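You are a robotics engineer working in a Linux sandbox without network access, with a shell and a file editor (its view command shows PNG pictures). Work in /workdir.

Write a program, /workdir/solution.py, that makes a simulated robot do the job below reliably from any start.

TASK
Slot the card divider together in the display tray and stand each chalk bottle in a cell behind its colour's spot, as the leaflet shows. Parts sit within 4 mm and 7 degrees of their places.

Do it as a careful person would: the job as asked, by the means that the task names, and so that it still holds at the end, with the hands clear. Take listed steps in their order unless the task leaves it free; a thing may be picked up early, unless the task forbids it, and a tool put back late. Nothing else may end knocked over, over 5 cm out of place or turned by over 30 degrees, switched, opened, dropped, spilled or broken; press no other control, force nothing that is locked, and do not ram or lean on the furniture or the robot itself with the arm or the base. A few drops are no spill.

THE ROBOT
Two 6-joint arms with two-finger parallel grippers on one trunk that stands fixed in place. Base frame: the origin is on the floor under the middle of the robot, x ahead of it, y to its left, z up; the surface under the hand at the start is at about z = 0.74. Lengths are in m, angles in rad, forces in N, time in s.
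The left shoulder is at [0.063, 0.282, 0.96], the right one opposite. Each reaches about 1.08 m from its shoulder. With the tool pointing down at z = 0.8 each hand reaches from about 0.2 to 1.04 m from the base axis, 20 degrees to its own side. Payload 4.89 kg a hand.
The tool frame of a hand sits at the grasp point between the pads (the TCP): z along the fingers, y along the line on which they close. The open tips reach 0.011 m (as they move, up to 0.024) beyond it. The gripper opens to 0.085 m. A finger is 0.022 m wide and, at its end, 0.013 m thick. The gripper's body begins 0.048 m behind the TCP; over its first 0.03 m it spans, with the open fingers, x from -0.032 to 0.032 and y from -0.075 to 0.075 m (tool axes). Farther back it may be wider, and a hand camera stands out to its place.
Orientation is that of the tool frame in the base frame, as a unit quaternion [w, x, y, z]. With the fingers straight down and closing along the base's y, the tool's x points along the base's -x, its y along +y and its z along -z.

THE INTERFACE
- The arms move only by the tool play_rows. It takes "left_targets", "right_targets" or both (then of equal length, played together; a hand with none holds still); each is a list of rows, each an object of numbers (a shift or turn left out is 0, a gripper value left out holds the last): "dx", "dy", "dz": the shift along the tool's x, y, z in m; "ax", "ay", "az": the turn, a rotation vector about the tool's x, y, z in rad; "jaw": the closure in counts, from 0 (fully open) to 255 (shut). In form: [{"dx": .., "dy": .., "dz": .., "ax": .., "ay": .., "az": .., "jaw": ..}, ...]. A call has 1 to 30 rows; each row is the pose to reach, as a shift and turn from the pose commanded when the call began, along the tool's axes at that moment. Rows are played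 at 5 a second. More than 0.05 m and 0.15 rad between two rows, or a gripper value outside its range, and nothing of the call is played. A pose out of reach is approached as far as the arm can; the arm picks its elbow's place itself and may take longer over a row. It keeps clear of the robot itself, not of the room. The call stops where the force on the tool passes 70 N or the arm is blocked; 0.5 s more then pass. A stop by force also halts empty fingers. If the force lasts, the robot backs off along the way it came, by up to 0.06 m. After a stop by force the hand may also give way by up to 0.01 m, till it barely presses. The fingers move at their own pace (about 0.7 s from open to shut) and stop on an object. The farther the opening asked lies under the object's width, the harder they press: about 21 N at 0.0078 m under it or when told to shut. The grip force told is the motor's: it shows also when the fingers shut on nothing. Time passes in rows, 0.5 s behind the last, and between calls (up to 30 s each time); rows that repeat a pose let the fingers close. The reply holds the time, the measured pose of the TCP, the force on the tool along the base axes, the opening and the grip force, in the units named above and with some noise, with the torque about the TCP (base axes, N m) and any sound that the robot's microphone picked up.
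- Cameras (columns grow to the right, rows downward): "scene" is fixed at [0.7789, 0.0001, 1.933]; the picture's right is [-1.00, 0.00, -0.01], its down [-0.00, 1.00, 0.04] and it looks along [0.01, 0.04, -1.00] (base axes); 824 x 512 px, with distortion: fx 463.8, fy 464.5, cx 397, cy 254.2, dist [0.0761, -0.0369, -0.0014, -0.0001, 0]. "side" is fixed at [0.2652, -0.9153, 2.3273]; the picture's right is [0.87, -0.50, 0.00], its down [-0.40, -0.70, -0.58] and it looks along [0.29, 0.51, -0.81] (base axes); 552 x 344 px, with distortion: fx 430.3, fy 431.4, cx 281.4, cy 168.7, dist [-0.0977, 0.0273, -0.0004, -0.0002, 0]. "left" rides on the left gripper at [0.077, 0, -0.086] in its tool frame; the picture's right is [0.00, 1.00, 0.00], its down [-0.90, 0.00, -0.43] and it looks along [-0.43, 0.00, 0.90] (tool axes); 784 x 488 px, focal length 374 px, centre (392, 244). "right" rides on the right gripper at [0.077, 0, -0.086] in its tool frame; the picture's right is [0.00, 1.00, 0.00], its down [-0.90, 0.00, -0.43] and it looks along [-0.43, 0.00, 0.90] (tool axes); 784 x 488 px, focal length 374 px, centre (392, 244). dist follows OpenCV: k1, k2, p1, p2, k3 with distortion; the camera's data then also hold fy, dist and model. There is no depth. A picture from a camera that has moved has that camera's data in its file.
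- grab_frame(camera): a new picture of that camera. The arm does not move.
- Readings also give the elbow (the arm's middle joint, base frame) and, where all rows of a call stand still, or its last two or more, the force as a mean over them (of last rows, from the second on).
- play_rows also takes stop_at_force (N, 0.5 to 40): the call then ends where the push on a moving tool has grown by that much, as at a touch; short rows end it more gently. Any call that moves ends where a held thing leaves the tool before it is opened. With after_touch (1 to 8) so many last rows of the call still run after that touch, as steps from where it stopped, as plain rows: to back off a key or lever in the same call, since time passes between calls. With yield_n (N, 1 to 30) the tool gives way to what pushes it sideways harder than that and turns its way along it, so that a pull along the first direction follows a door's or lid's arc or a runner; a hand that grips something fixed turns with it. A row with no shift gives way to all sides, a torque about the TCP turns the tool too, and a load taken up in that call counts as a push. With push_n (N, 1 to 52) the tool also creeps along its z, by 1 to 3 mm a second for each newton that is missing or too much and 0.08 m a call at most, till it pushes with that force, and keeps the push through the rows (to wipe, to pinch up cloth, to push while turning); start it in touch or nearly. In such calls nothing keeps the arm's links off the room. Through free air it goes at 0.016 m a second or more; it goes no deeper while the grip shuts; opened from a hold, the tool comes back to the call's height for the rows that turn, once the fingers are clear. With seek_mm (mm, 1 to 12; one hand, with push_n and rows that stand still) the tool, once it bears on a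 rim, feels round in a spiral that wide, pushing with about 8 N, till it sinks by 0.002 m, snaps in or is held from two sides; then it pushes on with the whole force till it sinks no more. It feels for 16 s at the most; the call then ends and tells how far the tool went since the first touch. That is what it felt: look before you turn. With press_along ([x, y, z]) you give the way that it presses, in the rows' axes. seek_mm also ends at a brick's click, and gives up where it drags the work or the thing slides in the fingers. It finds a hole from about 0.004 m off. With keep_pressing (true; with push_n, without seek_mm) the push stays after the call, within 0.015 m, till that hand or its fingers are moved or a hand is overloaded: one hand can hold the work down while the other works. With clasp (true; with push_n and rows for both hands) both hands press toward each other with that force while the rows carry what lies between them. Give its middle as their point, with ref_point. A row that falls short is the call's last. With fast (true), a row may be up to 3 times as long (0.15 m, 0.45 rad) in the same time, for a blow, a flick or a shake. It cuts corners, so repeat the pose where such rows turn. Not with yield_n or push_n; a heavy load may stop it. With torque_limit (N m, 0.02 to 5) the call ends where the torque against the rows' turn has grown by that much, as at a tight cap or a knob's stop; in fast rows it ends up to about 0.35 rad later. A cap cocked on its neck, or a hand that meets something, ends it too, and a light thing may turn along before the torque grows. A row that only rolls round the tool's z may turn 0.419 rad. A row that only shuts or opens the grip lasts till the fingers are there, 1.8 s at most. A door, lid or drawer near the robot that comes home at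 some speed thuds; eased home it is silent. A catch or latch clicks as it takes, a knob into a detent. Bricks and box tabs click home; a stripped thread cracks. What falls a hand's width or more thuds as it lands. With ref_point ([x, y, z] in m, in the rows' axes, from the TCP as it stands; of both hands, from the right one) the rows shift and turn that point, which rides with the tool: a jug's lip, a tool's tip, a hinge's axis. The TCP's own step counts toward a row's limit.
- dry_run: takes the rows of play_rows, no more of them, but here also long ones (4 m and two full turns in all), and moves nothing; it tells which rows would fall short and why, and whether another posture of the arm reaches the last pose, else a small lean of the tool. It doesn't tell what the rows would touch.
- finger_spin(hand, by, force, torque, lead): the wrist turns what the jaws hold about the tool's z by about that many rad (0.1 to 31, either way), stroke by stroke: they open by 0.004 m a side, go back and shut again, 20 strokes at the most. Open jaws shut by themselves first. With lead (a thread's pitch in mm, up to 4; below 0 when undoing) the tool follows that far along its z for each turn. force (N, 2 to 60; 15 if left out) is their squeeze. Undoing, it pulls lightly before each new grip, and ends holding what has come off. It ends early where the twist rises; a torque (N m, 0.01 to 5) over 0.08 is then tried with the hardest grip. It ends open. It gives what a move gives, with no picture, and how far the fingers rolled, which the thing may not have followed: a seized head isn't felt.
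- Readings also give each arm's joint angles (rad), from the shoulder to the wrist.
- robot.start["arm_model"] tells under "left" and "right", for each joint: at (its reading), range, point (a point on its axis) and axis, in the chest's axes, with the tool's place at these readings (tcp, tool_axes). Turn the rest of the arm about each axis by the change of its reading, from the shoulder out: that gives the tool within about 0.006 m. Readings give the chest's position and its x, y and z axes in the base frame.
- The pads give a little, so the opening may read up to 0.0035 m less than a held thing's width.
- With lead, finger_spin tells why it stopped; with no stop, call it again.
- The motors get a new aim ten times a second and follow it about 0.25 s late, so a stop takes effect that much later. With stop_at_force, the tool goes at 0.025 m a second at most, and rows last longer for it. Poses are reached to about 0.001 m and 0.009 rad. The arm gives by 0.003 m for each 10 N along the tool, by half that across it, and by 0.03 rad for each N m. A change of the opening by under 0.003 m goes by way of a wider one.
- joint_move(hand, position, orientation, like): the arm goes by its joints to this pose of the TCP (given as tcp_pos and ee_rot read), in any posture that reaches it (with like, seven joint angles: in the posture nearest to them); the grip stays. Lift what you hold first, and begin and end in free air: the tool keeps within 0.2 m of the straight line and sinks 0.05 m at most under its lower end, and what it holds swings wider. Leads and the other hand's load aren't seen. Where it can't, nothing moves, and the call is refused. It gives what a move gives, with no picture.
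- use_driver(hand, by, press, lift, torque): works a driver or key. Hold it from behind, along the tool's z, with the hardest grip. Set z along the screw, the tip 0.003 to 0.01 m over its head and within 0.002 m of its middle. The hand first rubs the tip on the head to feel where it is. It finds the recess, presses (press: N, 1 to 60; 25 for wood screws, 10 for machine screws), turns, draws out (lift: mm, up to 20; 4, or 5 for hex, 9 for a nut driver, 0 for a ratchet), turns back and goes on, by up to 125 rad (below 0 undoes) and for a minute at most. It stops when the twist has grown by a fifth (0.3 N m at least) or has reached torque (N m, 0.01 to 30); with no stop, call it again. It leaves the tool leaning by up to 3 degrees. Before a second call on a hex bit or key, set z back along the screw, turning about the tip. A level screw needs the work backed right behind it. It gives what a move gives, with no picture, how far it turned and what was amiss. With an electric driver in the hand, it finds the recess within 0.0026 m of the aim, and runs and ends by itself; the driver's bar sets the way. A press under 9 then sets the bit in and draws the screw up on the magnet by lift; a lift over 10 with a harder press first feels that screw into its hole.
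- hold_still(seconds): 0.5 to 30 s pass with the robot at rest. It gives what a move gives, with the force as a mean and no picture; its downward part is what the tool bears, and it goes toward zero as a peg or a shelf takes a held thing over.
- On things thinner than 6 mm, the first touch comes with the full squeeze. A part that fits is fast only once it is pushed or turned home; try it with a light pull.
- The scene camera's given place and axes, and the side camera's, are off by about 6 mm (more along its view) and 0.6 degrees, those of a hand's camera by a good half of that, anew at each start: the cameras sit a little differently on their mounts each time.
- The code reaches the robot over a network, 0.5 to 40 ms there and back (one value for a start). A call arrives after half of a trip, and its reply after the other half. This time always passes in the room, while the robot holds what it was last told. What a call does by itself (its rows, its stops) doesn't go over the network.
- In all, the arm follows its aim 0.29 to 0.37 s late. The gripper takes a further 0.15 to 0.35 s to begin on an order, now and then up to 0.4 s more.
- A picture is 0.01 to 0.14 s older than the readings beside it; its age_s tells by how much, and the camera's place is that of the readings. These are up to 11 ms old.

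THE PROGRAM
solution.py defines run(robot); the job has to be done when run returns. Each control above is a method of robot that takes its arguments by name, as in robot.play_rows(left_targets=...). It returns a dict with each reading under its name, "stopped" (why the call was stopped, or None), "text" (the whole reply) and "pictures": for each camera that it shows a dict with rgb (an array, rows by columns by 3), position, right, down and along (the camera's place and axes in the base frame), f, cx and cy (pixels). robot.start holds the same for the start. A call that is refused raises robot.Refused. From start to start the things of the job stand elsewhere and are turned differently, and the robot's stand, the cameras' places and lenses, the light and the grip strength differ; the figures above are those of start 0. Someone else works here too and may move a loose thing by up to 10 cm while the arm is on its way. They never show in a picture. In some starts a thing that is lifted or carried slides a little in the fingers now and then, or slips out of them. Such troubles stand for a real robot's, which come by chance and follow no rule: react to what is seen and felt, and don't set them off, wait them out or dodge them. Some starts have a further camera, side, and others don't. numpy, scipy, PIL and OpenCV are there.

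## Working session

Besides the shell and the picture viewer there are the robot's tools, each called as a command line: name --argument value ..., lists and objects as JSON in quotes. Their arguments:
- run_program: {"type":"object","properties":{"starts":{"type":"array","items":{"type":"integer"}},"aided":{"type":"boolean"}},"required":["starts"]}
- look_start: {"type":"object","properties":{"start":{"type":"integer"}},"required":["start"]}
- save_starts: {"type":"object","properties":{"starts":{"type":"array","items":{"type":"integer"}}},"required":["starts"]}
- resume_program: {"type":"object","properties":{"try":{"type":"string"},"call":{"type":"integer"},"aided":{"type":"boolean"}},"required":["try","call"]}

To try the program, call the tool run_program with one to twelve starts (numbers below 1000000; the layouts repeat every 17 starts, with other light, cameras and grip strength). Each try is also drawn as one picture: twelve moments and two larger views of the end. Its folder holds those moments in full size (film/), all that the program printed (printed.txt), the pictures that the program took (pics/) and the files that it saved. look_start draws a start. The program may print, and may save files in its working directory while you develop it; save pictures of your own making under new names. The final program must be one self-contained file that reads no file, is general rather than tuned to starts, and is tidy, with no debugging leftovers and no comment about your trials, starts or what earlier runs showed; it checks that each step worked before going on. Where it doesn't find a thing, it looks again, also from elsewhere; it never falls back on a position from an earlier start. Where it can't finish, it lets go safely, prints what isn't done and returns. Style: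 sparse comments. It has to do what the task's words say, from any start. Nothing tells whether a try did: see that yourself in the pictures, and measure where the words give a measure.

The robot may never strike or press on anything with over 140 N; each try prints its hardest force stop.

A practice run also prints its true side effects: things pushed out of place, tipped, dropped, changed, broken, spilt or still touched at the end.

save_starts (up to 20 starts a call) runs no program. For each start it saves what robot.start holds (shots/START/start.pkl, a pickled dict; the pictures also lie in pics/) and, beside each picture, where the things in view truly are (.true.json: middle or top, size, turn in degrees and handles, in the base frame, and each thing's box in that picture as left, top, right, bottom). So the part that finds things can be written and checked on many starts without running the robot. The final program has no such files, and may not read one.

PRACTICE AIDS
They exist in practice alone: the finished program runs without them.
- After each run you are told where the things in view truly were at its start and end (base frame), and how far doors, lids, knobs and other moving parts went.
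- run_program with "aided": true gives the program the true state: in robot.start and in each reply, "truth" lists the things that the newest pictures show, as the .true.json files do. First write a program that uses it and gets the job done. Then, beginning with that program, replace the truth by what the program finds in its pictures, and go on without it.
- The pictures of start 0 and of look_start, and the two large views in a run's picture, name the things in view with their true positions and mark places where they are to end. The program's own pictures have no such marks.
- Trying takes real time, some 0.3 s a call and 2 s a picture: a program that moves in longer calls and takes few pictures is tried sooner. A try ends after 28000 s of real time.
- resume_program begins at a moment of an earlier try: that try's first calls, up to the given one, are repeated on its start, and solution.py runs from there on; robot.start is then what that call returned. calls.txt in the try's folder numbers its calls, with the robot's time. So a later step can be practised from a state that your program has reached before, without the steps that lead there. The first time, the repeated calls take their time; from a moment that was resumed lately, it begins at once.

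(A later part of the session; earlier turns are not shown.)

```bash
cd /workdir; cat src/a_base.py src/b_view.py src/c_tray.py src/d_strips.py
```

```text
"""Builds the card divider in the display tray and fills its cells with the chalk bottles."""
import functools
import itertools

import cv2
import numpy as np
from scipy.ndimage import gaussian_filter1d
from scipy.spatial import cKDTree
from scipy.spatial.transform import Rotation

UP = np.array([0.0, 0.0, 1.0])
FLIP = np.diag([-1.0, 1.0, -1.0])
LENS = np.array([0.077, 0.0, -0.086])
LENS_AXES = np.array([[0.0, 1.0, 0.0], [-0.90259, 0.0, -0.4305], [-0.4305, 0.0, 0.90259]])

TABLE = 0.74
RIM = 0.804
TRAY_DEPTH = 0.054
TRAY_HALF = np.array([0.052, 0.105])
WALL = 0.003
JIG_PLATE = 0.006
PITCH = 0.053
CARD = 0.003
CARD_WIDTHS = (0.0012, 0.006)
STRIP_HEIGHT = 0.07
LONG, SHORT = 0.207, 0.101
GROOVES = (0.0825, -0.0825, -0.0275, 0.0275)
GROOVE_FLOOR = 0.008
BLOCK = np.array([0.22, 0.12, 0.024])
BODY = 0.0225
# A bottle's parts, as (height, radius).
HEEL = ((0.0, 0.0215), (0.018, BODY))
LABEL = ((0.018, BODY), (0.052, BODY))
SHOULDER = ((0.052, BODY), (0.0705, BODY), (0.085, 0.012))
CAP = ((0.088, 0.0132), (0.1105, 0.0132))
CIRCLE = np.array([(np.cos(a), np.sin(a)) for a in np.linspace(0, 2 * np.pi, 24, endpoint=False)])
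COLOURS = ("red", "yellow", "blue", "green")

# Grasps are planned for a point on the pads, this far beyond the TCP.
PAD = 0.012
STRIP_BITE = 0.013
# Any lower, and the pads' ends catch on the cap's lower edge.
CAP_BITE = 0.103
BODY_BITE = 0.058
CARRY = 1.0


def rot(vector):
    return Rotation.from_rotvec(vector).as_matrix()


def rotvec(matrix):
    return Rotation.from_matrix(matrix).as_rotvec()


def unit(v):
    return v / np.maximum(np.linalg.norm(v, axis=-1, keepdims=True), 1e-12)


def first(option):
    return option[0]


def frame(x, y):
    """Axes with the first along x and the second towards y."""
    z = unit(np.cross(x, y))
    return np.column_stack([unit(x), np.cross(z, unit(x)), z])


def wrap(degrees):
    return (degrees + 180) % 360 - 180


def flat(yaw):
    return np.array([np.cos(np.radians(yaw)), np.sin(np.radians(yaw)), 0.0])


def heading(v):
    return np.degrees(np.arctan2(v[1], v[0]))


def turn(yaw):
    return rot(UP * np.radians(yaw))


def at_height(p, z):
    return np.array([p[0], p[1], z])


def box(low, high):
    return np.array(list(itertools.product(*zip(low, high))), float)


def skin(corners, spacing=0.006):
    """Points on the faces of a box."""
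    sides = corners[[4, 2, 1]] - corners[0]
    steps = [np.linspace(0, 1, 2 + int(np.linalg.norm(side) / spacing)) for side in sides]
    shares = np.stack(np.meshgrid(*steps), axis=-1).reshape(-1, 3)
    return corners[0] + shares[np.any(shares % 1 == 0, axis=1)] @ sides


def tool(yaw=0.0, lean=0.0, roll=0.0):
    """Tool axes: straight down at zero, the fingers pointing towards yaw when leaning."""
    return Rotation.from_euler("ZYX", [yaw, -lean, roll], degrees=True).as_matrix() @ FLIP


def tool_angles(axes):
    return Rotation.from_matrix(axes @ FLIP).as_euler("ZYX", degrees=True) * [1, -1, 1]


def tcp_for(point, axes):
    return point - PAD * axes[:, 2]


def tip_reach(width):
    return np.interp(width, (0.0, 0.03, 0.045, 0.06, 0.073, 0.0856), (0.024, 0.0234, 0.0216, 0.019, 0.0153, 0.0107))


def finger_boxes(width, knuckles=True):
    """Corners of the pads and the links behind them, in the tool frame."""
    tip, y = tip_reach(width), width / 2
    parts = [box([-0.011, y, tip - 0.038], [0.011, y + 0.014, tip]),
             box([-0.014, y, tip - 0.05], [0.014, y + 0.021, tip - 0.034]),
             box([-0.02, y - 0.004, tip - 0.07], [0.02, y + 0.022, tip - 0.046]),
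             box([-0.008, y, tip - 0.062], [0.008, y + 0.04, tip - 0.041])]
    parts += [box([-0.015, 0.0, -0.06], [0.015, 0.075, -0.05])] * knuckles
    return parts + [part * [1, -1, 1] for part in parts]


@functools.lru_cache(None)
def hand_boxes(*widths):
    """The fingers at these openings, the camera, the gripper's body and the wrist."""
    camera = LENS + box([-0.023, -0.023, -0.028], [0.023, 0.023, 0.002]) @ LENS_AXES
    fingers = [part for width in widths for part in finger_boxes(width, knuckles=False)]
    return np.array(fingers + [camera, box([-0.036, -0.04, -0.15], [0.036, 0.04, -0.05]),
                               box([-0.05, -0.05, -0.3], [0.05, 0.05, -0.15])])


def hand_room(tcp, axes, widths, points):
    """The least gap, up to 0.02 m, between the hand and the points or the table."""
    parts, local = hand_boxes(*widths), (points - tcp) @ axes
    local = local[np.all(np.abs(local - [0.03, 0, -0.13]) < [0.11, 0.11, 0.18], axis=1)]
    gaps = [np.maximum(part.min(axis=0) - local, local - part.max(axis=0)).max(axis=1).min(initial=0.02) for part in parts]
    return min(*gaps, tcp[2] + (parts @ axes[2]).min() - TABLE)


# Hue as the angle of (log red/green, log blue/green), its leeway, and the least and most chroma.
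PAINTS = {"red": (-3, 20, 0.5, 9), "yellow": (-80, 11, 0.65, 9), "green": (-147, 25, 0.35, 9),
          "blue": (127, 25, 0.4, 9), "brown": (-55, 13, 0.22, 0.9)}
OPPONENTS = {"red": (1, -0.5, -0.5), "yellow": (0.5, 0.5, -1), "green": (-0.7, 1, -0.3),
             "blue": (-0.7, -0.3, 1), "brown": (1, 0, -1)}


def camera_axes(picture):
    return Rotation.from_matrix(np.array([picture[k] for k in ("right", "down", "along")], float)).as_matrix()


class View:
    """A hand camera's picture, taken at a tool pose; mount is the camera's offset from its given place."""

    def __init__(self, picture, tcp, axes, width, mount=None):
        self.tcp, self.tool_axes, self.width = tcp, axes, width
        self.focal = picture["f"]
        self.middle = np.array([picture["cx"], picture["cy"]]) - 0.5
        rgb = np.asarray(picture["rgb"])
        self.shape = rgb.shape[:2]
        self.set_mount(np.zeros(6) if mount is None else mount)
        hidden = self.render([tcp + part @ axes.T for part in finger_boxes(width)])
        grow = 25 if mount is None else 7
        self.free = cv2.dilate(hidden.astype(np.uint8), np.ones((grow, grow), np.uint8)) == 0
        self._balance(cv2.GaussianBlur(rgb.astype(np.float32), (0, 0), 0.7))
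        light = self.rgb @ np.array([0.3, 0.4, 0.3], np.float32)
        self.cache = {"light": light, "shade": 40 * np.log(light + 10)}

    def set_mount(self, mount):
        self.mount = np.array(mount)
        self.place = self.tcp + self.tool_axes @ (LENS + mount[:3])
        self.axes = rot(mount[3:]) @ LENS_AXES @ self.tool_axes.T

    def _balance(self, rgb):
        some = np.log(rgb[::4, ::4][self.free[::4, ::4]] + 6)
        some = some[some[:, 1] > np.log(35)] if (some[:, 1] > np.log(35)).any() else some
        tint, cast = some - some[:, 1:2], np.zeros(3)
        for radius in (0.28, 0.15, 0.08):
            grey = np.linalg.norm(tint - cast, axis=1) < radius
            if grey.sum() > 100:
                cast = np.median(tint[grey], axis=0)
        self.rgb = rgb * (np.exp(-cast) * 110 / np.exp(np.median(some[:, 1]))).astype(np.float32)

    def channel(self, name):
        if name not in self.cache:
            self.cache[name] = self.rgb @ np.array(OPPONENTS[name], np.float32)
        return self.cache[name]

    def mask(self, paint):
        if "hue" not in self.cache:
            log = np.log(cv2.GaussianBlur(self.rgb, (0, 0), 0.8) + 6)
            a, b = log[..., 0] - log[..., 1], log[..., 2] - log[..., 1]
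            self.cache["hue"] = np.degrees(np.arctan2(b, a)), np.hypot(a, b)
        if ("mask", paint) not in self.cache:
            hue, chroma = self.cache["hue"]
            aim, leeway, least, most = PAINTS[paint]
            found = (np.abs(wrap(hue - aim)) < leeway) & (chroma > least) & (chroma < most) & self.free
            speck = np.ones((3, 3), np.uint8)
            self.cache["mask", paint] = cv2.morphologyEx(found.astype(np.uint8), cv2.MORPH_OPEN, speck) > 0
        return self.cache["mask", paint]

    def votes(self, paint):
        """1 where the colour shows, -1 where it doesn't, 0 where another bottle or a finger may hide it."""
        if ("votes", paint) not in self.cache:
            others = np.any([self.mask(other) for other in COLOURS if other != paint], axis=0)
            votes = np.where(self.mask(paint), 1.0, np.where(others | ~self.free, 0.0, -1.0))
            self.cache["votes", paint] = cv2.GaussianBlur(votes.astype(np.float32), (0, 0), 1.5)
        return self.cache["votes", paint]

    def pixel(self, points):
        local = (np.asarray(points) - self.place) @ self.axes.T
        return local[..., :2] / np.maximum(local[..., 2:], 0.005) * self.focal + self.middle

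    def rays(self, pixels):
        xy = (np.asarray(pixels, float) - self.middle) / self.focal
        return unit(np.concatenate([xy, np.ones_like(xy[..., :1])], axis=-1) @ self.axes)

    def on_level(self, pixels, z):
        rays = self.rays(pixels)
        return self.place + rays * (z - self.place[2]) / np.minimum(rays[..., 2:], -1e-3)

    def sees(self, points, border=3):
        u, v = np.moveaxis(np.rint(self.pixel(points)).astype(int), -1, 0)
        rows, columns = self.shape
        inside = (u >= border) & (u < columns - border) & (v >= border) & (v < rows - border)
        return inside & self.free[np.clip(v, 0, rows - 1), np.clip(u, 0, columns - 1)]

    def sample(self, image, pixels):
        pixels = np.asarray(pixels, np.float32)
        grid = pixels.reshape(len(pixels), -1, 2)
        values = cv2.remap(np.asarray(image, np.float32), grid, None, cv2.INTER_LINEAR, borderMode=cv2.BORDER_REPLICATE)
        return values.reshape(pixels.shape[:-1])

    def render(self, bodies, shrink=1, window=None):
        """The silhouette of convex bodies, each given by its corners."""
        left, top, right, bottom = window or (0, 0, -(-self.shape[1] // shrink), -(-self.shape[0] // shrink))
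        image = np.zeros((bottom - top, right - left), np.uint8)
        for corners in bodies:
            pixels = np.clip(self.pixel(corners) / shrink - (left, top), -4000, 4000)
            cv2.fillConvexPoly(image, cv2.convexHull(np.rint(pixels * 16).astype(np.int32)), 1, shift=4)
        return image > 0

    def blobs(self, paint, least_area, z, bridge=1):
        """Patches of a colour, each with its pixels and where they would lie at height z."""
        mask = self.mask(paint)
        count, labels = cv2.connectedComponents(cv2.dilate(mask.astype(np.uint8), np.ones((bridge, bridge), np.uint8)))
        labels[~mask] = 0
        found = []
        for label in np.flatnonzero(np.bincount(labels.ravel(), minlength=count) > 20):
            if label:
                pixels = np.argwhere(labels == label)[:, ::-1]
                points = self.on_level(pixels, z)
                middle = np.median(points, axis=0)
                area = len(pixels) * (np.linalg.norm(middle - self.place) / self.focal) ** 2
                if area > least_area and 0.4 < middle[0] < 1.35 and abs(middle[1]) < 0.9:
                    found.append((labels == label, points))
        return found


class Edge:
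    """Model points on an edge, with the channel that is higher towards the inner points."""

    def __init__(self, view, points, tangents, inner, channel, usable=True):
        self.view, self.channel = view, channel
        self.pixels = view.pixel(points)
        self.points, self.tangents, self.inner, self.usable = points, tangents, inner, usable

    def response(self, grid, along, normals):
        image = self.view.channel(self.channel)
        ahead, behind = (np.mean([self.view.sample(image, grid + (k * along + side * normals)[:, None])
                                  for k in (-1.5, 0, 1.5)], axis=0) for side in (0.5, -0.5))
        return (ahead - behind - 1.5) / 4

    def search(self, reach):
        """Where the edge lies near each point, its normal, how clear it is and whether it should show."""
        view = self.view
        along = unit(view.pixel(self.points + 1e-4 * self.tangents) - self.pixels)
        normals = along[:, ::-1] * [1, -1]
        normals *= np.where(np.sum(normals * (view.pixel(self.inner) - self.pixels), axis=1) < 0, -1, 1)[:, None]
        steps = np.arange(-reach - 0.5, reach + 0.51, 0.5)
        value = self.response(self.pixels[:, None] + steps[:, None] * normals[:, None], along, normals)
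        peaks = (value[:, 1:-1] >= value[:, :-2]) & (value[:, 1:-1] >= value[:, 2:])
        score = value[:, 1:-1] * peaks * np.exp(-0.5 * (steps[1:-1] / reach) ** 2)
        best, rows = score.argmax(axis=1) + 1, np.arange(len(value))
        before, top, after = (value[rows, best + k] for k in (-1, 0, 1))
        offset = steps[best] + 0.25 * np.clip((before - after) / np.minimum(before - 2 * top + after, -1e-6), -1, 1)
        wanted = view.sees(self.points) & self.usable
        weight = np.clip(top, 0, 1) * (score.max(axis=1) > 0) * wanted
        return self.pixels + offset[:, None] * normals, normals, weight, wanted


class Crest(Edge):
    """Points a millimetre apart along a card's cut edge, which is known by its stripes."""

    def response(self, grid, along, normals):
        view = self.view
        width = np.abs(np.sum((view.pixel(self.inner) - self.pixels) * normals, axis=1))
        shade = np.mean([view.sample(view.channel("shade"), grid + (k * width[:, None] * normals)[:, None])
                         for k in np.linspace(-0.4, 0.4, 5)], axis=0) / 40
        ripple = gaussian_filter1d(shade, 0.6, axis=0) - gaussian_filter1d(shade, 2.5, axis=0)
        seen = (view.sees(self.points) & self.usable)[:, None]
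        energy = gaussian_filter1d(np.minimum(np.abs(ripple), 0.15) * seen, 6, axis=0)
        return (energy - 0.015) / 0.02


def line(a, b, count, trim=0.04):
    points = a + np.linspace(trim, 1 - trim, count)[:, None] * (b - a)
    return points, np.tile(unit(b - a), (count, 1))


def fit_edges(model, guess, spread, reaches):
    """Moves the parameters till model(parameters) lies on the pictures' edges.

    Gives the parameters, their standard errors and the share of the visible edge points that agree.
    """
    guess, spread = np.array(guess, float), np.array(spread, float)
    x = guess.copy()
    for reach in reaches:
        marks, normals, weight, wanted = (np.concatenate(part) for part in zip(*[e.search(reach) for e in model(x)]))

        def misses(at):
            return np.sum((np.concatenate([e.pixels for e in model(at)]) - marks) * normals, axis=1)

        start = misses(x)
        slopes = np.stack([(misses(x + 0.01 * step) - start) / 0.01 for step in np.diag(spread)], axis=1)
        change, miss = np.zeros(len(x)), start
        for scale in np.geomspace(reach, max(0.5, reach / 6), 6):
            trust = weight / (1 + (miss / scale) ** 2) ** 2
            normal = slopes.T @ (slopes * trust[:, None]) + np.eye(len(x))
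            change = -np.linalg.solve(normal, slopes.T @ (trust * start) + (x - guess) / spread)
            miss = start + slopes @ change
        x = x + change * spread
    agreeing = np.sum((np.abs(miss) < 1.2) & (weight > 0.1)) / max(wanted.sum(), 12)
    return x, np.sqrt(np.diag(np.linalg.inv(normal))) * spread, agreeing


def climb(score, start, steps, halvings=3):
    x, steps = np.array(start, float), np.array(steps, float)
    best = score(x)
    for _ in range(halvings + 1):
        for _ in range(25):
            before, moves = best, np.diag(steps)[steps > 0]
            for step in np.vstack([moves, -moves]):
                value = score(x + step)
                if value > best:
                    x, best = x + step, value
            if best == before:
                break
        steps = steps / 2
    return best, x


def overlap(a, b):
    return np.count_nonzero(a & b) / max(np.count_nonzero(a | b), 1)


class Tray:
    """Its frame lies in the middle of the rim, x from the spots' wall to the back and y to the left."""

    def __init__(self, x, y, z=RIM, yaw=0.0):
        self.values = np.array([x, y, z, yaw], float)
        self.middle, self.yaw, self.axes = self.values[:3], yaw, turn(yaw)
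        self.floor = z - TRAY_DEPTH

    def point(self, x, y, z=0.0):
        return self.middle + self.axes @ [x, y, z]

    def local(self, points):
        return (np.asarray(points) - self.middle) @ self.axes

    def corners(self, z=0.0, grow=0.0):
        x, y = TRAY_HALF + grow
        return np.array([self.point(i * x, j * y, z) for i, j in ((1, 1), (1, -1), (-1, -1), (-1, 1))])

    def covers(self, p, grow=0.0):
        return bool(np.all(np.abs(self.local(p)[:2]) < TRAY_HALF + grow))

    def cell(self, row, column):
        return self.point((0.5 - row) * PITCH, (1.5 - column) * PITCH, -TRAY_DEPTH)

    def skin(self):
        """Points on the walls, and on the stops and the plate of the jig around them."""
        rings = [(z, WALL / 2) for z in np.linspace(-0.06, 0, 11)]
        rings += [(-0.042, 0.008), (-0.042, 0.013), (-0.042, 0.018), (-0.05, 0.018), (-0.058, 0.025), (-0.058, 0.032)]
        return np.concatenate([line(self.corners(*ring)[i], self.corners(*ring)[i - 1], 20 + i % 2 * 20, 0)[0]
                               for ring in rings for i in range(4)])

    def within(self, view, points, z, margin):
        """Whether the lines of sight to the points cross the tray's inside at height z."""
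        rays = points - view.place
        crossing = view.place + rays * (z - view.place[2]) / np.minimum(rays[:, 2:], -1e-6)
        return np.all(np.abs(self.local(crossing)[:, :2]) < TRAY_HALF - margin, axis=1)

    def edges(self, view, rough=False):
        """The floor's and the rim's edges; if rough, only those that bound the dark floor in the picture."""
        top, bottom, outer = self.corners(), self.corners(-TRAY_DEPTH), self.corners(0, WALL)
        found = []
        for i in range(4):
            count = 24 if i % 2 == 0 else 48
            floor, tangents = line(bottom[i], bottom[i - 1], count, 0.08)
            rim, _ = line(top[i], top[i - 1], count)
            channel = "shade" if rough else "light"
            found += [Edge(view, floor, tangents, floor + 0.01 * UP, channel, self.within(view, floor, RIM, 0.003)),
                      Edge(view, rim, tangents, outer[i], channel, self.within(view, rim, self.floor, 0.003) | (not rough))]
        return found


def find_tray(view):
    """The tray by its brown floor, seen through the opening, inside a white rim."""
    best, found = 0.6, None
    for patch, points in view.blobs("brown", 0.003, RIM - TRAY_DEPTH):
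        patch, free = patch[::2, ::2], view.free[::2, ::2]

        def score(x):
            tray = Tray(x[0], x[1], RIM, x[2])
            floor = view.render([tray.corners(-TRAY_DEPTH)], 2) & view.render([tray.corners()], 2)
            return overlap(floor & free, patch)

        middle = np.median(points, axis=0)
        start = max(([middle[0], middle[1], yaw] for yaw in range(-75, 90, 15)), key=score)
        value, x = climb(score, start, [0.01, 0.01, 6])
        if value > best and view.sees(Tray(x[0], x[1], RIM, x[2]).corners()).sum() >= 3:
            spread = [0.01, 0.01, 0.004, 3]
            x, _, _ = fit_edges(lambda t: Tray(*t).edges(view, True), [x[0], x[1], RIM, x[2]], spread, (10, 5))
            x, _, agreeing = fit_edges(lambda t: Tray(*t).edges(view), x, spread, (3, 2))
            if agreeing > 0.7:
                best, found = value, Tray(*x)
    return found


def calibrate(tray, groups):
    """Fits the tray and, for each group of views, the mount of the camera that took them."""
    def model(x, rough=False):
        edges = []
        for k, views in enumerate(groups):
            for view in views:
                view.set_mount(x[4 + 6 * k:10 + 6 * k])
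                edges += Tray(*x[:4]).edges(view, rough)
        return edges

    x = np.concatenate([at_height(tray.middle, RIM), [tray.yaw]] + [views[0].mount for views in groups])
    spread = [0.01, 0.01, 0.0002, 2] + ([0.004] * 3 + [0.008] * 3) * len(groups)
    x, _, _ = fit_edges(lambda at: model(at, True), x, spread, (24, 14, 8, 4))
    x, _, agreeing = fit_edges(model, x, spread, (4, 2.5, 2))
    model(x)
    return Tray(*x[:4]) if agreeing > 0.8 else None


def refit_tray(tray, views):
    """The tray by its rim alone, for when it is no longer empty."""
    x, _, agreeing = fit_edges(lambda at: [e for view in views for e in Tray(*at).edges(view)[1::2]],
                               tray.values, [0.002, 0.002, 0.0001, 0.5], (5, 3, 2))
    return Tray(*x) if agreeing > 0.8 else tray


def read_spots(tray, views):
    """The colours of the spots on the front wall from left to right, or None."""
    spots = []
    for column in range(4):
        patch = np.array([tray.point(-TRAY_HALF[0] - WALL, (1.5 - column) * PITCH + y, z)
                          for y in np.linspace(-0.008, 0.008, 9) for z in np.linspace(-0.05, -0.008, 22)])
        counts = {paint: sum(np.sum(view.sample(view.mask(paint), view.pixel(patch)) * view.sees(patch))
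                             for view in views if tray.local(view.place)[0] < -0.08) for paint in COLOURS}
        spots.append(max(counts, key=counts.get) if max(counts.values()) > 20 else None)
    return spots if set(spots) == set(COLOURS) else None


class Strip:
    """Its frame lies in the middle of the top edge, x along that edge and z up."""

    def __init__(self, length, top, axes):
        self.length, self.top, self.axes = length, top, axes
        self.middle = self.point(0, 0, -STRIP_HEIGHT / 2)
        self.yaw, self.pitch = heading(axes[:, 0]), np.degrees(np.arcsin(np.clip(axes[2, 0], -1, 1)))
        self.upright = axes[2, 2] > 0.99

    def point(self, x, y=0.0, z=0.0):
        return self.top + self.axes @ [x, y, z]

    def moved(self, shift, degrees=(0, 0, 0)):
        return Strip(self.length, self.point(*shift), self.axes @ rot(np.radians(degrees)))

    def within(self, other, reach=(0.02, 0.008, 0.02)):
        """Whether it takes up about the same room as the other strip or a part of it."""
        half = np.array([other.length, CARD, STRIP_HEIGHT]) / 2
        return bool(np.all(np.abs((self.corners() - other.middle) @ other.axes) < half + reach))

    def corners(self):
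        half = np.array([self.length, CARD, STRIP_HEIGHT]) / 2
        return self.middle + box(-half, half) @ self.axes.T

    def edges(self, view, usable=lambda points: True):
        half = self.length / 2
        points, tangents = line(self.point(0.004 - half), self.point(half - 0.004), round(self.length * 1000) - 7, 0)
        found = [Crest(view, points, tangents, points + CARD * self.axes[:, 1], "light", usable(points))]
        ahead, aside, _ = (view.place - self.top) @ self.axes
        for end in (-half, half):
            face = np.sign(aside) * np.sign(half - ahead * np.sign(end)) * CARD / 2
            points, tangents = line(self.point(end, face, -0.004), self.point(end, face, -0.018), 12, 0)
            found.append(Edge(view, points, tangents, self.point(0, face, -0.01), "brown",
                              usable(points) & (abs(aside) > 0.03)))
        return found


def fit_strip(strip, views, spread, reaches, usable=lambda points: True):
    """The strip where the views show it, or None; spread is along, across, up, yaw and pitch."""
    def moved(x):
        return strip.moved(x[:3], (0, x[4], x[3]))

    x, _, agreeing = fit_edges(lambda at: [e for view in views for e in moved(at).edges(view, usable)],
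                               np.zeros(5), spread, reaches)
    return moved(x) if agreeing > 0.5 else None


class Block:
    """The grooved block; its yaw points from the short strips to the long one."""

    def __init__(self, x, y, yaw):
        self.values = np.array([x, y, yaw], float)
        self.foot, self.yaw = np.array([x, y, TABLE]), yaw

    def corners(self):
        return self.foot + box(-BLOCK * [0.5, 0.5, 0], BLOCK * [0.5, 0.5, 1]) @ turn(self.yaw).T

    def strip(self, groove):
        top = self.foot + GROOVES[groove] * flat(self.yaw) + (GROOVE_FLOOR + STRIP_HEIGHT) * UP
        return Strip(SHORT if groove else LONG, top, turn(self.yaw - 90))

    def match(self, view, patch, grooves, strays, shrink):
        strips = [self.strip(groove) for groove in grooves] + strays
        shape = view.render([self.corners()] + [strip.corners() for strip in strips], shrink)
        return overlap(shape & view.free[::shrink, ::shrink], patch[::shrink, ::shrink])


def find_block(view, grooves, strays, tray, known=None):
    """The block with strips in the given grooves, by its outline; strays are strips that lie elsewhere."""
    best, found = 0.8, None
    for patch, points in view.blobs("brown", 0.008, TABLE + BLOCK[2], bridge=5):
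        middle = np.median(points, axis=0)
        if tray.covers(middle, 0.02):
            continue
        joined = [strip for strip in strays if patch[view.render([strip.corners()])].any()]

        def fit(start, shrink, steps, halvings):
            return climb(lambda x: Block(*x).match(view, patch, grooves, joined, shrink), start, steps, halvings)

        yaws = range(0, 360, 20) if known is None else known.yaw + np.arange(-60, 61, 20)
        starts = [(*middle[:2], yaw) for yaw in yaws] + ([] if known is None else [known.values])
        rough = [fit(start, 4, [0.02, 0.02, 10], 1) for start in starts]
        for _, start in sorted(rough, key=lambda result: -result[0])[:3]:
            value, x = fit(start, 2, [0.006, 0.006, 3], 3)
            if value > best and view.sees(Block(*x).corners()).sum() >= 4:
                best, found = value, Block(*x)
    return found
```

```bash
cd /workdir; cat src/e_bottles.py src/f_strays.py src/g_hand.py
```

```text
class Bottle:
    """Known by the middle of its foot and the direction of its axis."""

    def __init__(self, paint, foot, axis=UP):
        self.paint, self.foot, self.axis = paint, np.array(foot, float), unit(np.array(axis, float))
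        self.standing = self.axis[2] > 0.9

    def point(self, height):
        return self.foot + height * self.axis

    def near(self, other):
        return np.linalg.norm(self.point(0.06) - other.point(0.06)) < 0.03

    def rings(self, profile):
        first = unit(np.cross(self.axis, [1.0, 0, 0] if self.standing else UP))
        circle = CIRCLE @ [first, np.cross(self.axis, first)]
        return np.vstack([self.point(height) + radius * circle for height, radius in profile])

    def skin(self):
        heights = np.linspace(0, CAP[1][0], 15)
        return self.rings(zip(heights, np.interp(heights, *zip(*HEEL, *SHOULDER, *CAP))))

    def hull(self):
        return self.rings(CAP + SHOULDER + (() if self.standing else HEEL))

    def votes(self, view):
        """The picture's votes within the outline of the coloured parts, less what the label hides of them."""
        pixels = np.clip(view.pixel(self.hull()), 0, np.array(view.shape[::-1]) - 1).astype(int)
        (left, top), (right, bottom) = pixels.min(axis=0), pixels.max(axis=0) + 1
        eye = (view.place - self.foot) @ self.axis
        parts = (SHOULDER, CAP) + (() if self.standing else (HEEL, LABEL))
        painted = np.zeros((bottom - top, right - left), bool)
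        for part in sorted(parts, key=lambda p: min(eye - p[0][0], p[-1][0] - eye)):
            painted[view.render([self.rings(part)], window=(left, top, right, bottom))] = part is not LABEL
        return view.votes(self.paint)[top:bottom, left:right][painted]

    def edges(self, view):
        """The far arcs of an upright bottle's cap and shoulder, which show above the divider."""
        away = heading(self.foot - view.place)
        outward = np.array([flat(away + angle) for angle in range(-100, 101, 8)])
        return [Edge(view, self.point(height) + radius * outward, np.cross(outward, UP), self.point(height), self.paint)
                for height, radius in (CAP[1], SHOULDER[1])]

    def shares(self, views):
        """For each view that shows most of the bottle, how well it agrees: 1 at best."""
        found = [self.votes(view) for view in views if view.sees(self.hull()).mean() > 0.6]
        return [votes.sum() / np.abs(votes).sum() for votes in found if np.abs(votes).sum() > 0.4 * len(votes) > 0]


def fit_bottle(make, steps, views, halvings=3):
    """The best of the bottles make(parameters), starting from zero."""
    return make(climb(lambda x: sum(make(x).votes(view).sum() for view in views), np.zeros(len(steps)), steps, halvings)[1])


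def refit_bottle(bottle, views, step=0.004, halvings=4):
    """The bottle near where it was, standing or lying as before."""
    def make(x):
        spin = turn(x[2] if len(x) > 2 else 0)
        return Bottle(bottle.paint, bottle.point(0.06) + [x[0], x[1], 0] - 0.06 * spin @ bottle.axis, spin @ bottle.axis)

    steps = [step, step] if bottle.standing else [step, step, 2000 * step]
    return fit_bottle(make, steps, views, halvings)


def bottle_in_cell(bottle, views):
    """The bottle as it stands in the tray near there, or None."""
    rough = refit_bottle(bottle, views, 0.002, 1)
    if min(rough.shares(views), default=0) < 0.35 or not rough.near(bottle):
        return None
    x, errors, _ = fit_edges(lambda at: [e for view in views for e in Bottle(bottle.paint, at).edges(view)],
                             rough.foot, [0.003, 0.003, 0.0001], (6, 4, 2))
    return Bottle(bottle.paint, x) if errors.max() < 0.001 else None


def find_bottles(views, paint, tray):
    """The bottles of a colour on the table on which two or more views agree."""
    found, tried = [], []
    for view in views:
        room = cv2.distanceTransform(view.mask(paint).astype(np.uint8), cv2.DIST_L2, 3)
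        peaks = np.argwhere((room > 6) & (room == cv2.dilate(room, np.ones((21, 21), np.uint8))))[:, ::-1]
        for peak in peaks:
            high, low = view.on_level(peak, TABLE + 0.07), view.on_level(peak, TABLE + BODY)
            if tray.covers(high, 0.02) or not 0.4 < high[0] < 1.25 or abs(high[1]) > 0.9:
                continue
            if any(np.linalg.norm(high - p) < 0.005 for p in tried) or any(covers(b, view, peak) for b in found):
                continue
            tried.append(high)
            lying = [Bottle(paint, low - 0.065 * flat(yaw), flat(yaw)) for yaw in range(0, 360, 20)]
            guesses = Bottle(paint, at_height(high, TABLE)), max(lying, key=lambda b: b.votes(view).sum())
            for guess in guesses:
                bottle = refit_bottle(guess, [view], 0.008, 1)
                if min(bottle.shares([view]), default=0) < 0.55:
                    continue
                bottle = refit_bottle(bottle, views, 0.004, 2)
                shares = bottle.shares(views)
                least = 0.75 if bottle.standing else 0.65
                if len(shares) > 1 and min(shares) > least and not any(bottle.near(other) for other in found):
                    found.append(bottle)
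                    break
    return found


def covers(bottle, view, pixel):
    return view.render([bottle.rings(HEEL + SHOULDER), bottle.rings(CAP)])[pixel[1], pixel[0]]
class Lines:
    """The straight edges in and around a view's card, and how far each pixel is from one of each direction."""

    DIRECTIONS = 16

    def __init__(self, view):
        self.view, self.card = view, view.mask("brown")
        detector = cv2.createLineSegmentDetector(scale=1.0, quant=3.0)
        found = [detector.detect(np.clip(image, 0, 255).astype(np.uint8))[0]
                 for image in (6 * (view.channel("shade") - 145), 3 * (view.channel("brown") + 10))]
        ends = np.concatenate([np.zeros((0, 1, 4))] + [part for part in found if part is not None]).reshape(-1, 2, 2)
        along = np.diff(ends, axis=1)
        beside = (cv2.dilate(self.card.astype(np.uint8), np.ones((9, 9), np.uint8)) > 0) & view.free
        wanted = self.at(beside, ends[:, :1] + np.linspace(0, 1, 9)[:, None] * along).mean(axis=1) > 0.5
        wanted &= np.linalg.norm(along[:, 0], axis=1) > 9
        self.ends, self.distance = ends[wanted], np.empty((self.DIRECTIONS, *view.shape), np.float32)
        for k in range(self.DIRECTIONS):
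            image = np.ones(view.shape, np.uint8)
            alike = (self.direction(along[wanted, 0]) - k + 1) % self.DIRECTIONS < 2
            cv2.polylines(image, list(np.rint(self.ends[alike] * 16).astype(np.int32)), False, 0, shift=4)
            self.distance[k] = np.minimum(cv2.distanceTransform(image, cv2.DIST_L2, 3), 1000)

    def direction(self, along):
        return np.arctan2(along[..., 1], along[..., 0]) / np.pi * self.DIRECTIONS

    def at(self, image, pixels, *layer):
        u, v = np.moveaxis(np.clip(np.rint(pixels).astype(int), 0, np.array(self.view.shape[::-1]) - 1), -1, 0)
        return image[(*layer, v, u)]

    def support(self, points, tangents, leeway):
        """From 0 to 1, how well an edge shows at each point; a third where the point is out of sight."""
        pixels = self.view.pixel(points)
        k = np.rint(self.direction(self.view.pixel(points + 1e-3 * tangents) - pixels)).astype(int) % self.DIRECTIONS
        return np.where(self.view.sees(points), 1 / (1 + (self.at(self.distance, pixels, k) / leeway) ** 2), 1 / 3)

    def likeness(self, length, tops, axes, spacing, leeway):
        """How much the view looks like a strip in each of these poses: 1 at best."""
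        points, tangents, face = (part @ np.swapaxes(axes, -1, -2) for part in outline(length, spacing))
        facing = np.sign(np.sum((self.view.place - tops) * axes[..., 1], axis=-1, keepdims=True))
        front = (tops + facing * axes[..., 1] * CARD / 2)[..., None, :]
        bare = self.view.sees(front + face) & ~self.at(self.card, self.view.pixel(front + face))
        return self.support(front + points, tangents, leeway).mean(axis=-1) - 0.5 * bare.mean(axis=-1)


@functools.lru_cache(None)
def outline(length, spacing):
    """In a strip's own frame: points on its outline and slots, their tangents, and points on its face."""
    x, z = length / 2, -STRIP_HEIGHT
    sides = [(-x, 0, x, 0), (-x, z, x, z), (-x, 0, -x, z), (x, 0, x, z)]
    for along, mouth in [(0, z)] if length == SHORT else [(-PITCH, 0), (0, 0), (PITCH, 0)]:
        sides += [(along + side, mouth, along + side, z / 2) for side in (-0.002, 0.002)]
    parts = []
    for x0, z0, x1, z1 in sides:
        size = np.hypot(x1 - x0, z1 - z0)
        parts.append(line(np.array([x0, 0, z0]), np.array([x1, 0, z1]), round(size / spacing), 0.006 / size))
    face = [(along, 0, up) for along in np.linspace(0.01 - x, x - 0.01, 4) for up in (-0.01, z / 2, z + 0.01)]
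    return [np.concatenate(part) for part in zip(*parts)] + [np.array(face)]


def edges_in_space(pictures):
    """The ends of the straight edges that two views fix and the others bear out."""
    found = []
    for a, b in itertools.permutations(pictures, 2):
        rays = a.view.rays(a.ends[np.linalg.norm(a.ends[:, 1] - a.ends[:, 0], axis=1) > 20])
        planes = unit(np.cross(*np.moveaxis(b.view.rays(b.ends), 1, 0)))
        slopes = np.einsum("iek,jk->ije", rays, planes)
        depths = (planes @ (b.view.place - a.view.place))[:, None] / np.where(np.abs(slopes) > 0.1, slopes, 1e-9)
        ends = (a.view.place + depths[..., None] * rays[:, None]).reshape(-1, 2, 3)
        found.append(ends[np.all(np.abs(ends[..., 2] - TABLE - 0.07) < 0.075, axis=1)])
    ends = np.concatenate(found)
    along = np.diff(ends, axis=1)
    points = ends[:, :1] + np.linspace(0.1, 0.9, 7)[:, None] * along
    support = np.mean([picture.support(points, unit(along), 2).mean(axis=1) for picture in pictures], axis=0)
    order = np.argsort(-support * np.linalg.norm(along[:, 0], axis=1) ** 0.3)
    kept = np.zeros((0, 2, 3))
    for edge in ends[order][support[order] > 0.45]:
        apart = np.linalg.norm(np.cross(edge - kept[:, :1], unit(np.diff(kept, axis=1))), axis=2).max(axis=1)
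        if len(kept) < 80 and np.all(apart > 0.004):
            kept = np.concatenate([kept, edge[None]])
    return kept


def fit_loose_strip(strip, pictures, leeways=(4, 1.5), free=(1, 1, 1, 1, 1, 1)):
    """Its likeness and the strip, shifted and turned as far as free allows to where the pictures show it."""
    for leeway in leeways:
        def score(x):
            moved = strip.moved(x[:3], x[3:])
            return np.mean([p.likeness(strip.length, moved.top, moved.axes, 0.004, leeway) for p in pictures])

        value, x = climb(score, np.zeros(6), leeway * np.array([0.001, 0.001, 0.001, 1.2, 0.6, 0.6]) * free, 2)
        strip = strip.moved(x[:3], x[3:])
    return value, strip


def fit_either_way(strip, pictures):
    flipped = strip.moved((0, 0, -STRIP_HEIGHT), (180, 0, 0))
    return max((fit_loose_strip(start, pictures) for start in (strip, flipped)), key=first)


def levelled(strip, likeness, pictures):
    """The strip lying quite flat on the table or on the block, if the pictures bear that out; else as it is."""
    if abs(strip.axes[2, 1]) < 0.98:
        return strip
    level = min((TABLE, TABLE + BLOCK[2]), key=lambda z: abs(z - strip.middle[2]))
    axes = frame(at_height(strip.axes[:, 0], 0), strip.axes[2, 1] * UP)
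    lying = Strip(strip.length, at_height(strip.middle, level + CARD / 2) + axes[:, 2] * STRIP_HEIGHT / 2, axes)
    value, lying = fit_loose_strip(lying, pictures, (1.5,), (1, 0, 1, 0, 1, 0))
    return lying if value > likeness - 0.06 else strip


def guess_loose_strips(length, pictures, others):
    """Poses in which a strip other than the known ones may lie, the likeliest first."""
    guesses = []
    for ends, lengthwise in itertools.product(edges_in_space(pictures), (True, False)):
        size, other_size = (length, STRIP_HEIGHT) if lengthwise else (STRIP_HEIGHT, length)
        along, spare = unit(ends[1] - ends[0]), abs(size - np.linalg.norm(ends[1] - ends[0])) / 2
        spun = frame(along, UP + 0.01) @ rot(np.radians(np.arange(0, 360, 5))[:, None] * [1, 0, 0])
        slides = ends.mean(axis=0) + np.linspace(-spare, spare, 1 + int(spare / 0.005))[:, None] * along
        middles = (slides[:, None] + other_size / 2 * spun[:, :, 2]).reshape(-1, 3)
        axes = np.tile(spun if lengthwise else spun @ rot([0, np.pi / 2, 0]), (len(slides), 1, 1))
        lowest = middles[:, 2] - np.abs(axes[:, 2]) @ [length / 2, 0, STRIP_HEIGHT / 2]
        resting = np.abs(lowest - TABLE - 0.04) < 0.046
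        middles, axes = np.tile(middles[resting], (2, 1)), np.concatenate([axes[resting], axes[resting] @ FLIP])
        tops = middles + axes[:, :, 2] * STRIP_HEIGHT / 2
        values = np.mean([picture.likeness(length, tops, axes, 0.014, 4) for picture in pictures], axis=0)
        guesses += [(values[k], Strip(length, tops[k], axes[k])) for k in np.argsort(-values)[:12]]
    tried = []
    for _, guess in sorted(guesses, key=first, reverse=True):
        known = any(guess.within(other, (0.02, 0.012, 0.025)) for other in others)
        if len(tried) < 8 and not known and not any(guess.within(other, 0.012) for other in tried):
            tried.append(guess)
    found = []
    for value, strip in sorted((fit_either_way(guess, pictures) for guess in tried), key=first, reverse=True):
        if value > 0.45 and not any(strip.within(other) for other in others + found):
            found.append(strip)
    return found


def loose_grips(length):
    """Ways to hold a strip, in its own frame: a cost, the TCP, the tool's axes, and the openings before and after."""
    half = np.array([length, 0, STRIP_HEIGHT]) / 2
    for along, spin in itertools.product(np.linspace(-1, 1, 5), (0, 180)):
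        for up, angle, inset in itertools.product((1, 0, -1), range(0, 360, 30), (0.01, 0.002)):
            axes = rot([0, np.radians(angle), 0]) @ tool(spin)
            point = np.array([along, 0, up]) * (half - inset)
            if np.any(np.abs(point - (inset + 0.015) * axes[:, 2]) > half + 0.002):
                cost = 15 * (inset < 0.01) + 100 * abs(point[0])
                yield cost, tcp_for(point - half * UP, axes), axes, (0.026, CARD)
        for side, lean in itertools.product((90, -90), (0, 12, -12)):
            axes = rot([np.radians(side), 0, 0]) @ tool(spin, lean)
            point = np.array([along * (half[0] - 0.02), 0, -half[2]])
            short = tip_reach(STRIP_HEIGHT) + 0.003 + 0.011 * abs(axes[1, 0])
            yield 15 + abs(lean) + 200 * abs(point[0]), point - short * axes[:, 2], axes, (0.078, STRIP_HEIGHT)


def corner_grips(length):
    """The TCP and the tool's axes, in a strip's frame, that hold a top corner and leave the middle free."""
    for lean, side in itertools.product((45, 60, 35), (1, -1)):
        axes = tool(90 + 90 * side, lean)
        yield tcp_for(np.array([side * (length / 2 - 0.011), 0, -0.015]), axes), axes




class Trouble(Exception):
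    """Something that stops the job."""


class Lost(Exception):
    """The held thing has left the fingers at this place."""

    def __init__(self, place):
        super().__init__("something slipped out of the fingers")
        self.place = place


class Hand:
    """One arm. Rows count from the commanded pose, which a Kalman filter tracks as the aim."""

    SCATTER = np.diag([0.0006] * 3 + [0.0025] * 3) ** 2

    def __init__(self, robot, side, readings):
        self.robot, self.side, self.readings = robot, side, readings
        self.sign = 1 if side == "left" else -1
        self.shoulder = np.array([0.06, 0.42 * self.sign, 0.96])
        self.mount, self.skews = None, []
        self.holding, self.source = False, None
        self.reset_aim()

    @property
    def tcp(self):
        return np.array(self.readings[self.side + "_tcp_pos"], float)

    @property
    def axes(self):
        return Rotation.from_quat(np.roll(self.readings[self.side + "_ee_rot"], -1)).as_matrix()

    @property
    def width(self):
        return self.readings[self.side + "_grip_width"]

    def bearing(self, p):
        """The heading of the arm's plane when its wrist is over p."""
        v = p - self.shoulder
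        return heading(v) + self.sign * np.degrees(np.arcsin(min(1.0, 0.134 / np.hypot(v[0], v[1]))))

    def slack(self, tcp, axes):
        """How much farther the arm could stretch in this pose; -1 where its wrist can't turn so."""
        wrist = tcp - 0.242 * axes[:, 2]
        out = flat(self.bearing(wrist))
        link = np.cross(axes[:, 2], np.cross(UP, out))
        if np.linalg.norm(link) < 0.5 or -axes[:, 0] @ unit(link) < np.cos(np.radians(168)):
            return -1.0
        v = wrist - 0.1 * unit(link) - self.shoulder
        return 0.816 - np.hypot(v @ out, v[2])

    def reaches(self, tcp, axes, spare):
        swing = wrap(tool_angles(axes)[0] - self.bearing(tcp))
        return axes[2, 2] < -0.3 and abs(swing) < 155 and self.slack(tcp, axes) > spare

    def strain(self, point, axes, width, things, lift):
        """A cost for gripping the point so: for being near the end of the reach and for crowding things."""
        tcp = tcp_for(point, axes)
        slack = min(self.slack(tcp, axes), self.slack(tcp + lift * UP, axes) + 0.005)
        return 8000 * max(0.0, 0.015 - slack) + 3000 * max(0.0, 0.008 - hand_room(tcp, axes, (width,), things))

    def best_turn(self, point, lean, width, things, lift, swings=range(-90, 91, 15)):
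        """The least strain at this lean, and the tool's axes for it."""
        options = [(swing, tool(self.bearing(point) + swing, lean)) for swing in swings]
        return min(((0.1 * abs(swing) + self.strain(point, axes, width, things, lift), axes) for swing, axes in options),
                   key=first)

    def drawn_in(self, tcp, axes):
        for _ in range(40):
            if -1 < self.slack(tcp, axes) < 0.006:
                tcp = tcp - 0.004 * flat(self.bearing(tcp))
        return tcp

    def reset_aim(self):
        self.aim, self.aim_axes, self.doubt = self.tcp, self.axes, self.SCATTER.copy()

    def _shift_aim(self, tcp, axes):
        shift, angle = tcp - self.aim, np.linalg.norm(rotvec(axes @ self.aim_axes.T))
        carry = np.eye(6)
        carry[:3, 3:] = np.cross(np.eye(3), shift).T
        way = np.linalg.norm(shift) + 0.2 * angle
        self.doubt = carry @ self.doubt @ carry.T + np.diag([0.001 * way] * 3 + [0.002 * way] * 3) ** 2
        self.aim, self.aim_axes = tcp, axes

    def _correct_aim(self):
        gain = self.doubt @ np.linalg.inv(self.doubt + self.SCATTER)
        change = gain @ np.concatenate([self.tcp - self.aim, rotvec(self.axes @ self.aim_axes.T)])
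        self.aim, self.aim_axes = self.aim + change[:3], rot(change[3:]) @ self.aim_axes
        self.doubt = self.doubt - gain @ self.doubt

    def _in_steps(self, poses):
        """The poses, with more between them where a step is too long for a row."""
        steps = [(self.aim, self.aim_axes)]
        for tcp, axes in poses:
            start, before = steps[-1]
            spin = rotvec(axes @ before.T)
            count = 1 + int(max(np.linalg.norm(tcp - start) / 0.045, np.linalg.norm(spin) / 0.145))
            steps += [(start + s * (tcp - start), rot(s * spin) @ before) for s in np.arange(1, count + 1) / count]
        return steps[1:]

    def _play(self, poses, jaw=None, touch=None, push=None):
        """Plays up to 30 poses; tells whether they were played out without a touch."""
        rows = []
        for tcp, axes in poses:
            values = np.concatenate([(tcp - self.aim) @ self.aim_axes, rotvec(self.aim_axes.T @ axes)])
            rows.append(dict(zip(("dx", "dy", "dz", "ax", "ay", "az"), values.tolist())))
            if jaw is not None:
                rows[-1]["jaw"] = float(np.clip(255 * (1 - jaw / 0.0855), 0, 255))
        options = {name: value for name, value in (("stop_at_force", touch), ("push_n", push)) if value}
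        reply = self.robot.play_rows(**{self.side + "_targets": rows}, **options)
        self.readings.update(reply)
        stopped = reply["stopped"] or ""
        touched = "as much as was asked" in stopped
        if touched:
            way = unit(poses[-1][0] - self.aim)
            self._shift_aim(self.aim + way * ((self.tcp - self.aim) @ way), self.aim_axes)
            self.doubt[:3, :3] += np.outer(way, way) * 0.001 ** 2
        elif stopped or push or ("out of reach" in reply["text"] and np.linalg.norm(self.tcp - poses[-1][0]) > 0.003):
            self.reset_aim()
        else:
            self._shift_aim(*poses[-1])
        if self.holding and ("left the tool" in stopped or self.width < 0.001):
            self.holding = False
            raise Lost(self.tcp)
        if "left the tool" in stopped:
            return self._play(self._in_steps(poses[-1:] * 2)[:30], jaw, touch, push)
        if stopped and not touched:
            raise Trouble(f"the {self.side} arm was stopped: {stopped}")
        return not stopped

    def go(self, tcp, axes=None, jaw=None, step=0.03, rest=2, touch=None):
        """Moves along a line; with touch (N), tells whether it got there without meeting anything."""
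        start, axes = self.aim, self.aim_axes if axes is None else axes
        ends = [tool_angles(self.aim_axes), tool_angles(axes)]
        for angles, p in zip(ends, (start, tcp)):
            angles[0] = self.bearing(p) + wrap(angles[0] - self.bearing(p))
        length = max(np.linalg.norm(tcp - start) / step, np.abs(ends[1] - ends[0]).sum() / 7.5, 0.5)
        if touch is None:
            shares = np.linspace(0, 1, int(np.ceil(1.5 * length)) + 1)[1:-1]
            shares = shares ** 2 * (3 - 2 * shares)
        else:
            shares = np.linspace(0, 1, int(np.ceil(length)) + 1)[1:-1]
        poses = [(start + s * (tcp - start), tool(*(ends[0] + s * (ends[1] - ends[0])))) for s in shares]
        poses = [(self.drawn_in(*pose), pose[1]) for pose in poses] + [(tcp, axes)] * (1 + rest)
        while poses:
            poses = self._in_steps(poses)
            if not self._play(poses[:30], jaw, touch):
                return False
            poses = poses[30:]
        if rest and length > 1 and np.linalg.norm(self.readings[self.side + "_force"]) < 3:
            self._correct_aim()
        return True

    def travel(self, tcp, axes, jaw=None, level=0.92):
        """Goes up to the level, across and down."""
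        if self.aim[2] < level - 0.005:
            self.go(self.drawn_in(at_height(self.aim, level), self.aim_axes), rest=0)
        if tcp[2] < level - 0.005:
            self.go(self.drawn_in(at_height(tcp, level), axes), axes, jaw, rest=0)
        self.go(tcp, axes, jaw)

    def rise(self, by, step=0.02):
        self.go(self.drawn_in(self.aim + by * UP, self.aim_axes), step=step, rest=0)

    def back_off(self, by):
        self.go(self.aim - by * self.aim_axes[:, 2], step=0.015, rest=0)

    def slide(self, shift, push):
        """Moves sideways; with push (N), the fingertips keep to what is under them."""
        self._play([(self.aim + s * shift, self.aim_axes) for s in np.linspace(-0.15, 1, 30).clip(0)], push=push)

    def park(self):
        self.travel(np.array([0.62, 0.45 * self.sign, 1.04]), tool(), level=0.98)

    def settle(self, tcp, direction):
        """Trims the pose along a direction; small turns find a finer step than the joints' own."""
        axes = self.aim_axes
        for tilt in (0, 1, -1, 2, -2, 0):
            miss = (tcp - self.tcp) @ direction
            if abs(miss) < 0.0004:
                break
            self.go(self.aim + 0.7 * miss * direction, rot(0.002 * tilt * direction) @ axes, rest=1)

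    def set_jaw(self, width):
        self.holding = False
        self._play([(self.aim, self.aim_axes)] * 2, width)

    def grip(self, least, most):
        """Shuts the fingers and tells whether they hold something of such a width."""
        self.set_jaw(0.0)
        self.holding, self.source = least < self.width < most, (self.aim, self.aim_axes)
        return self.holding

    def release(self):
        self.set_jaw(min(self.width + 0.011, 0.085))

    def put_back(self):
        """Sets the held thing down where it was taken, or under that place."""
        tcp, axes = self.source
        self.travel(self.drawn_in(tcp + 0.08 * UP, axes), axes, level=CARRY)
        self.go(at_height(tcp, tcp[2] - 0.01 if tcp[2] < 0.9 else TABLE), step=0.004, touch=4)
        self.release()
        self.rise(0.07)

    def look(self):
        # The camera's given axes are finer than the tool's reading, but are skewed against it.
        picture = self.robot.grab_frame(camera=self.side)["pictures"][self.side]
        axes = camera_axes(picture).T @ LENS_AXES
        self.skews.append(rotvec(self.axes @ axes.T))
        return View(picture, self.tcp, rot(np.mean(self.skews, axis=0)) @ axes, self.width, self.mount)

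    def look_at(self, target, distance, yaw=0.0, lean=0.0):
        """A view with the target clear of the fingers; the tool leans outwards where the arm is too short."""
        for extra in range(0, 49, 6):
            axes = rot(np.cross(flat(self.bearing(target)), UP) * np.radians(extra)) @ tool(yaw, lean)
            tcp = target - axes @ (LENS + distance * np.array([-0.25, 0.0, 0.968]))
            if self.slack(tcp, axes) > 0.015:
                break
        self.travel(self.drawn_in(at_height(tcp, max(tcp[2], 0.885)), axes), axes, 0.085)
        return self.look()
```

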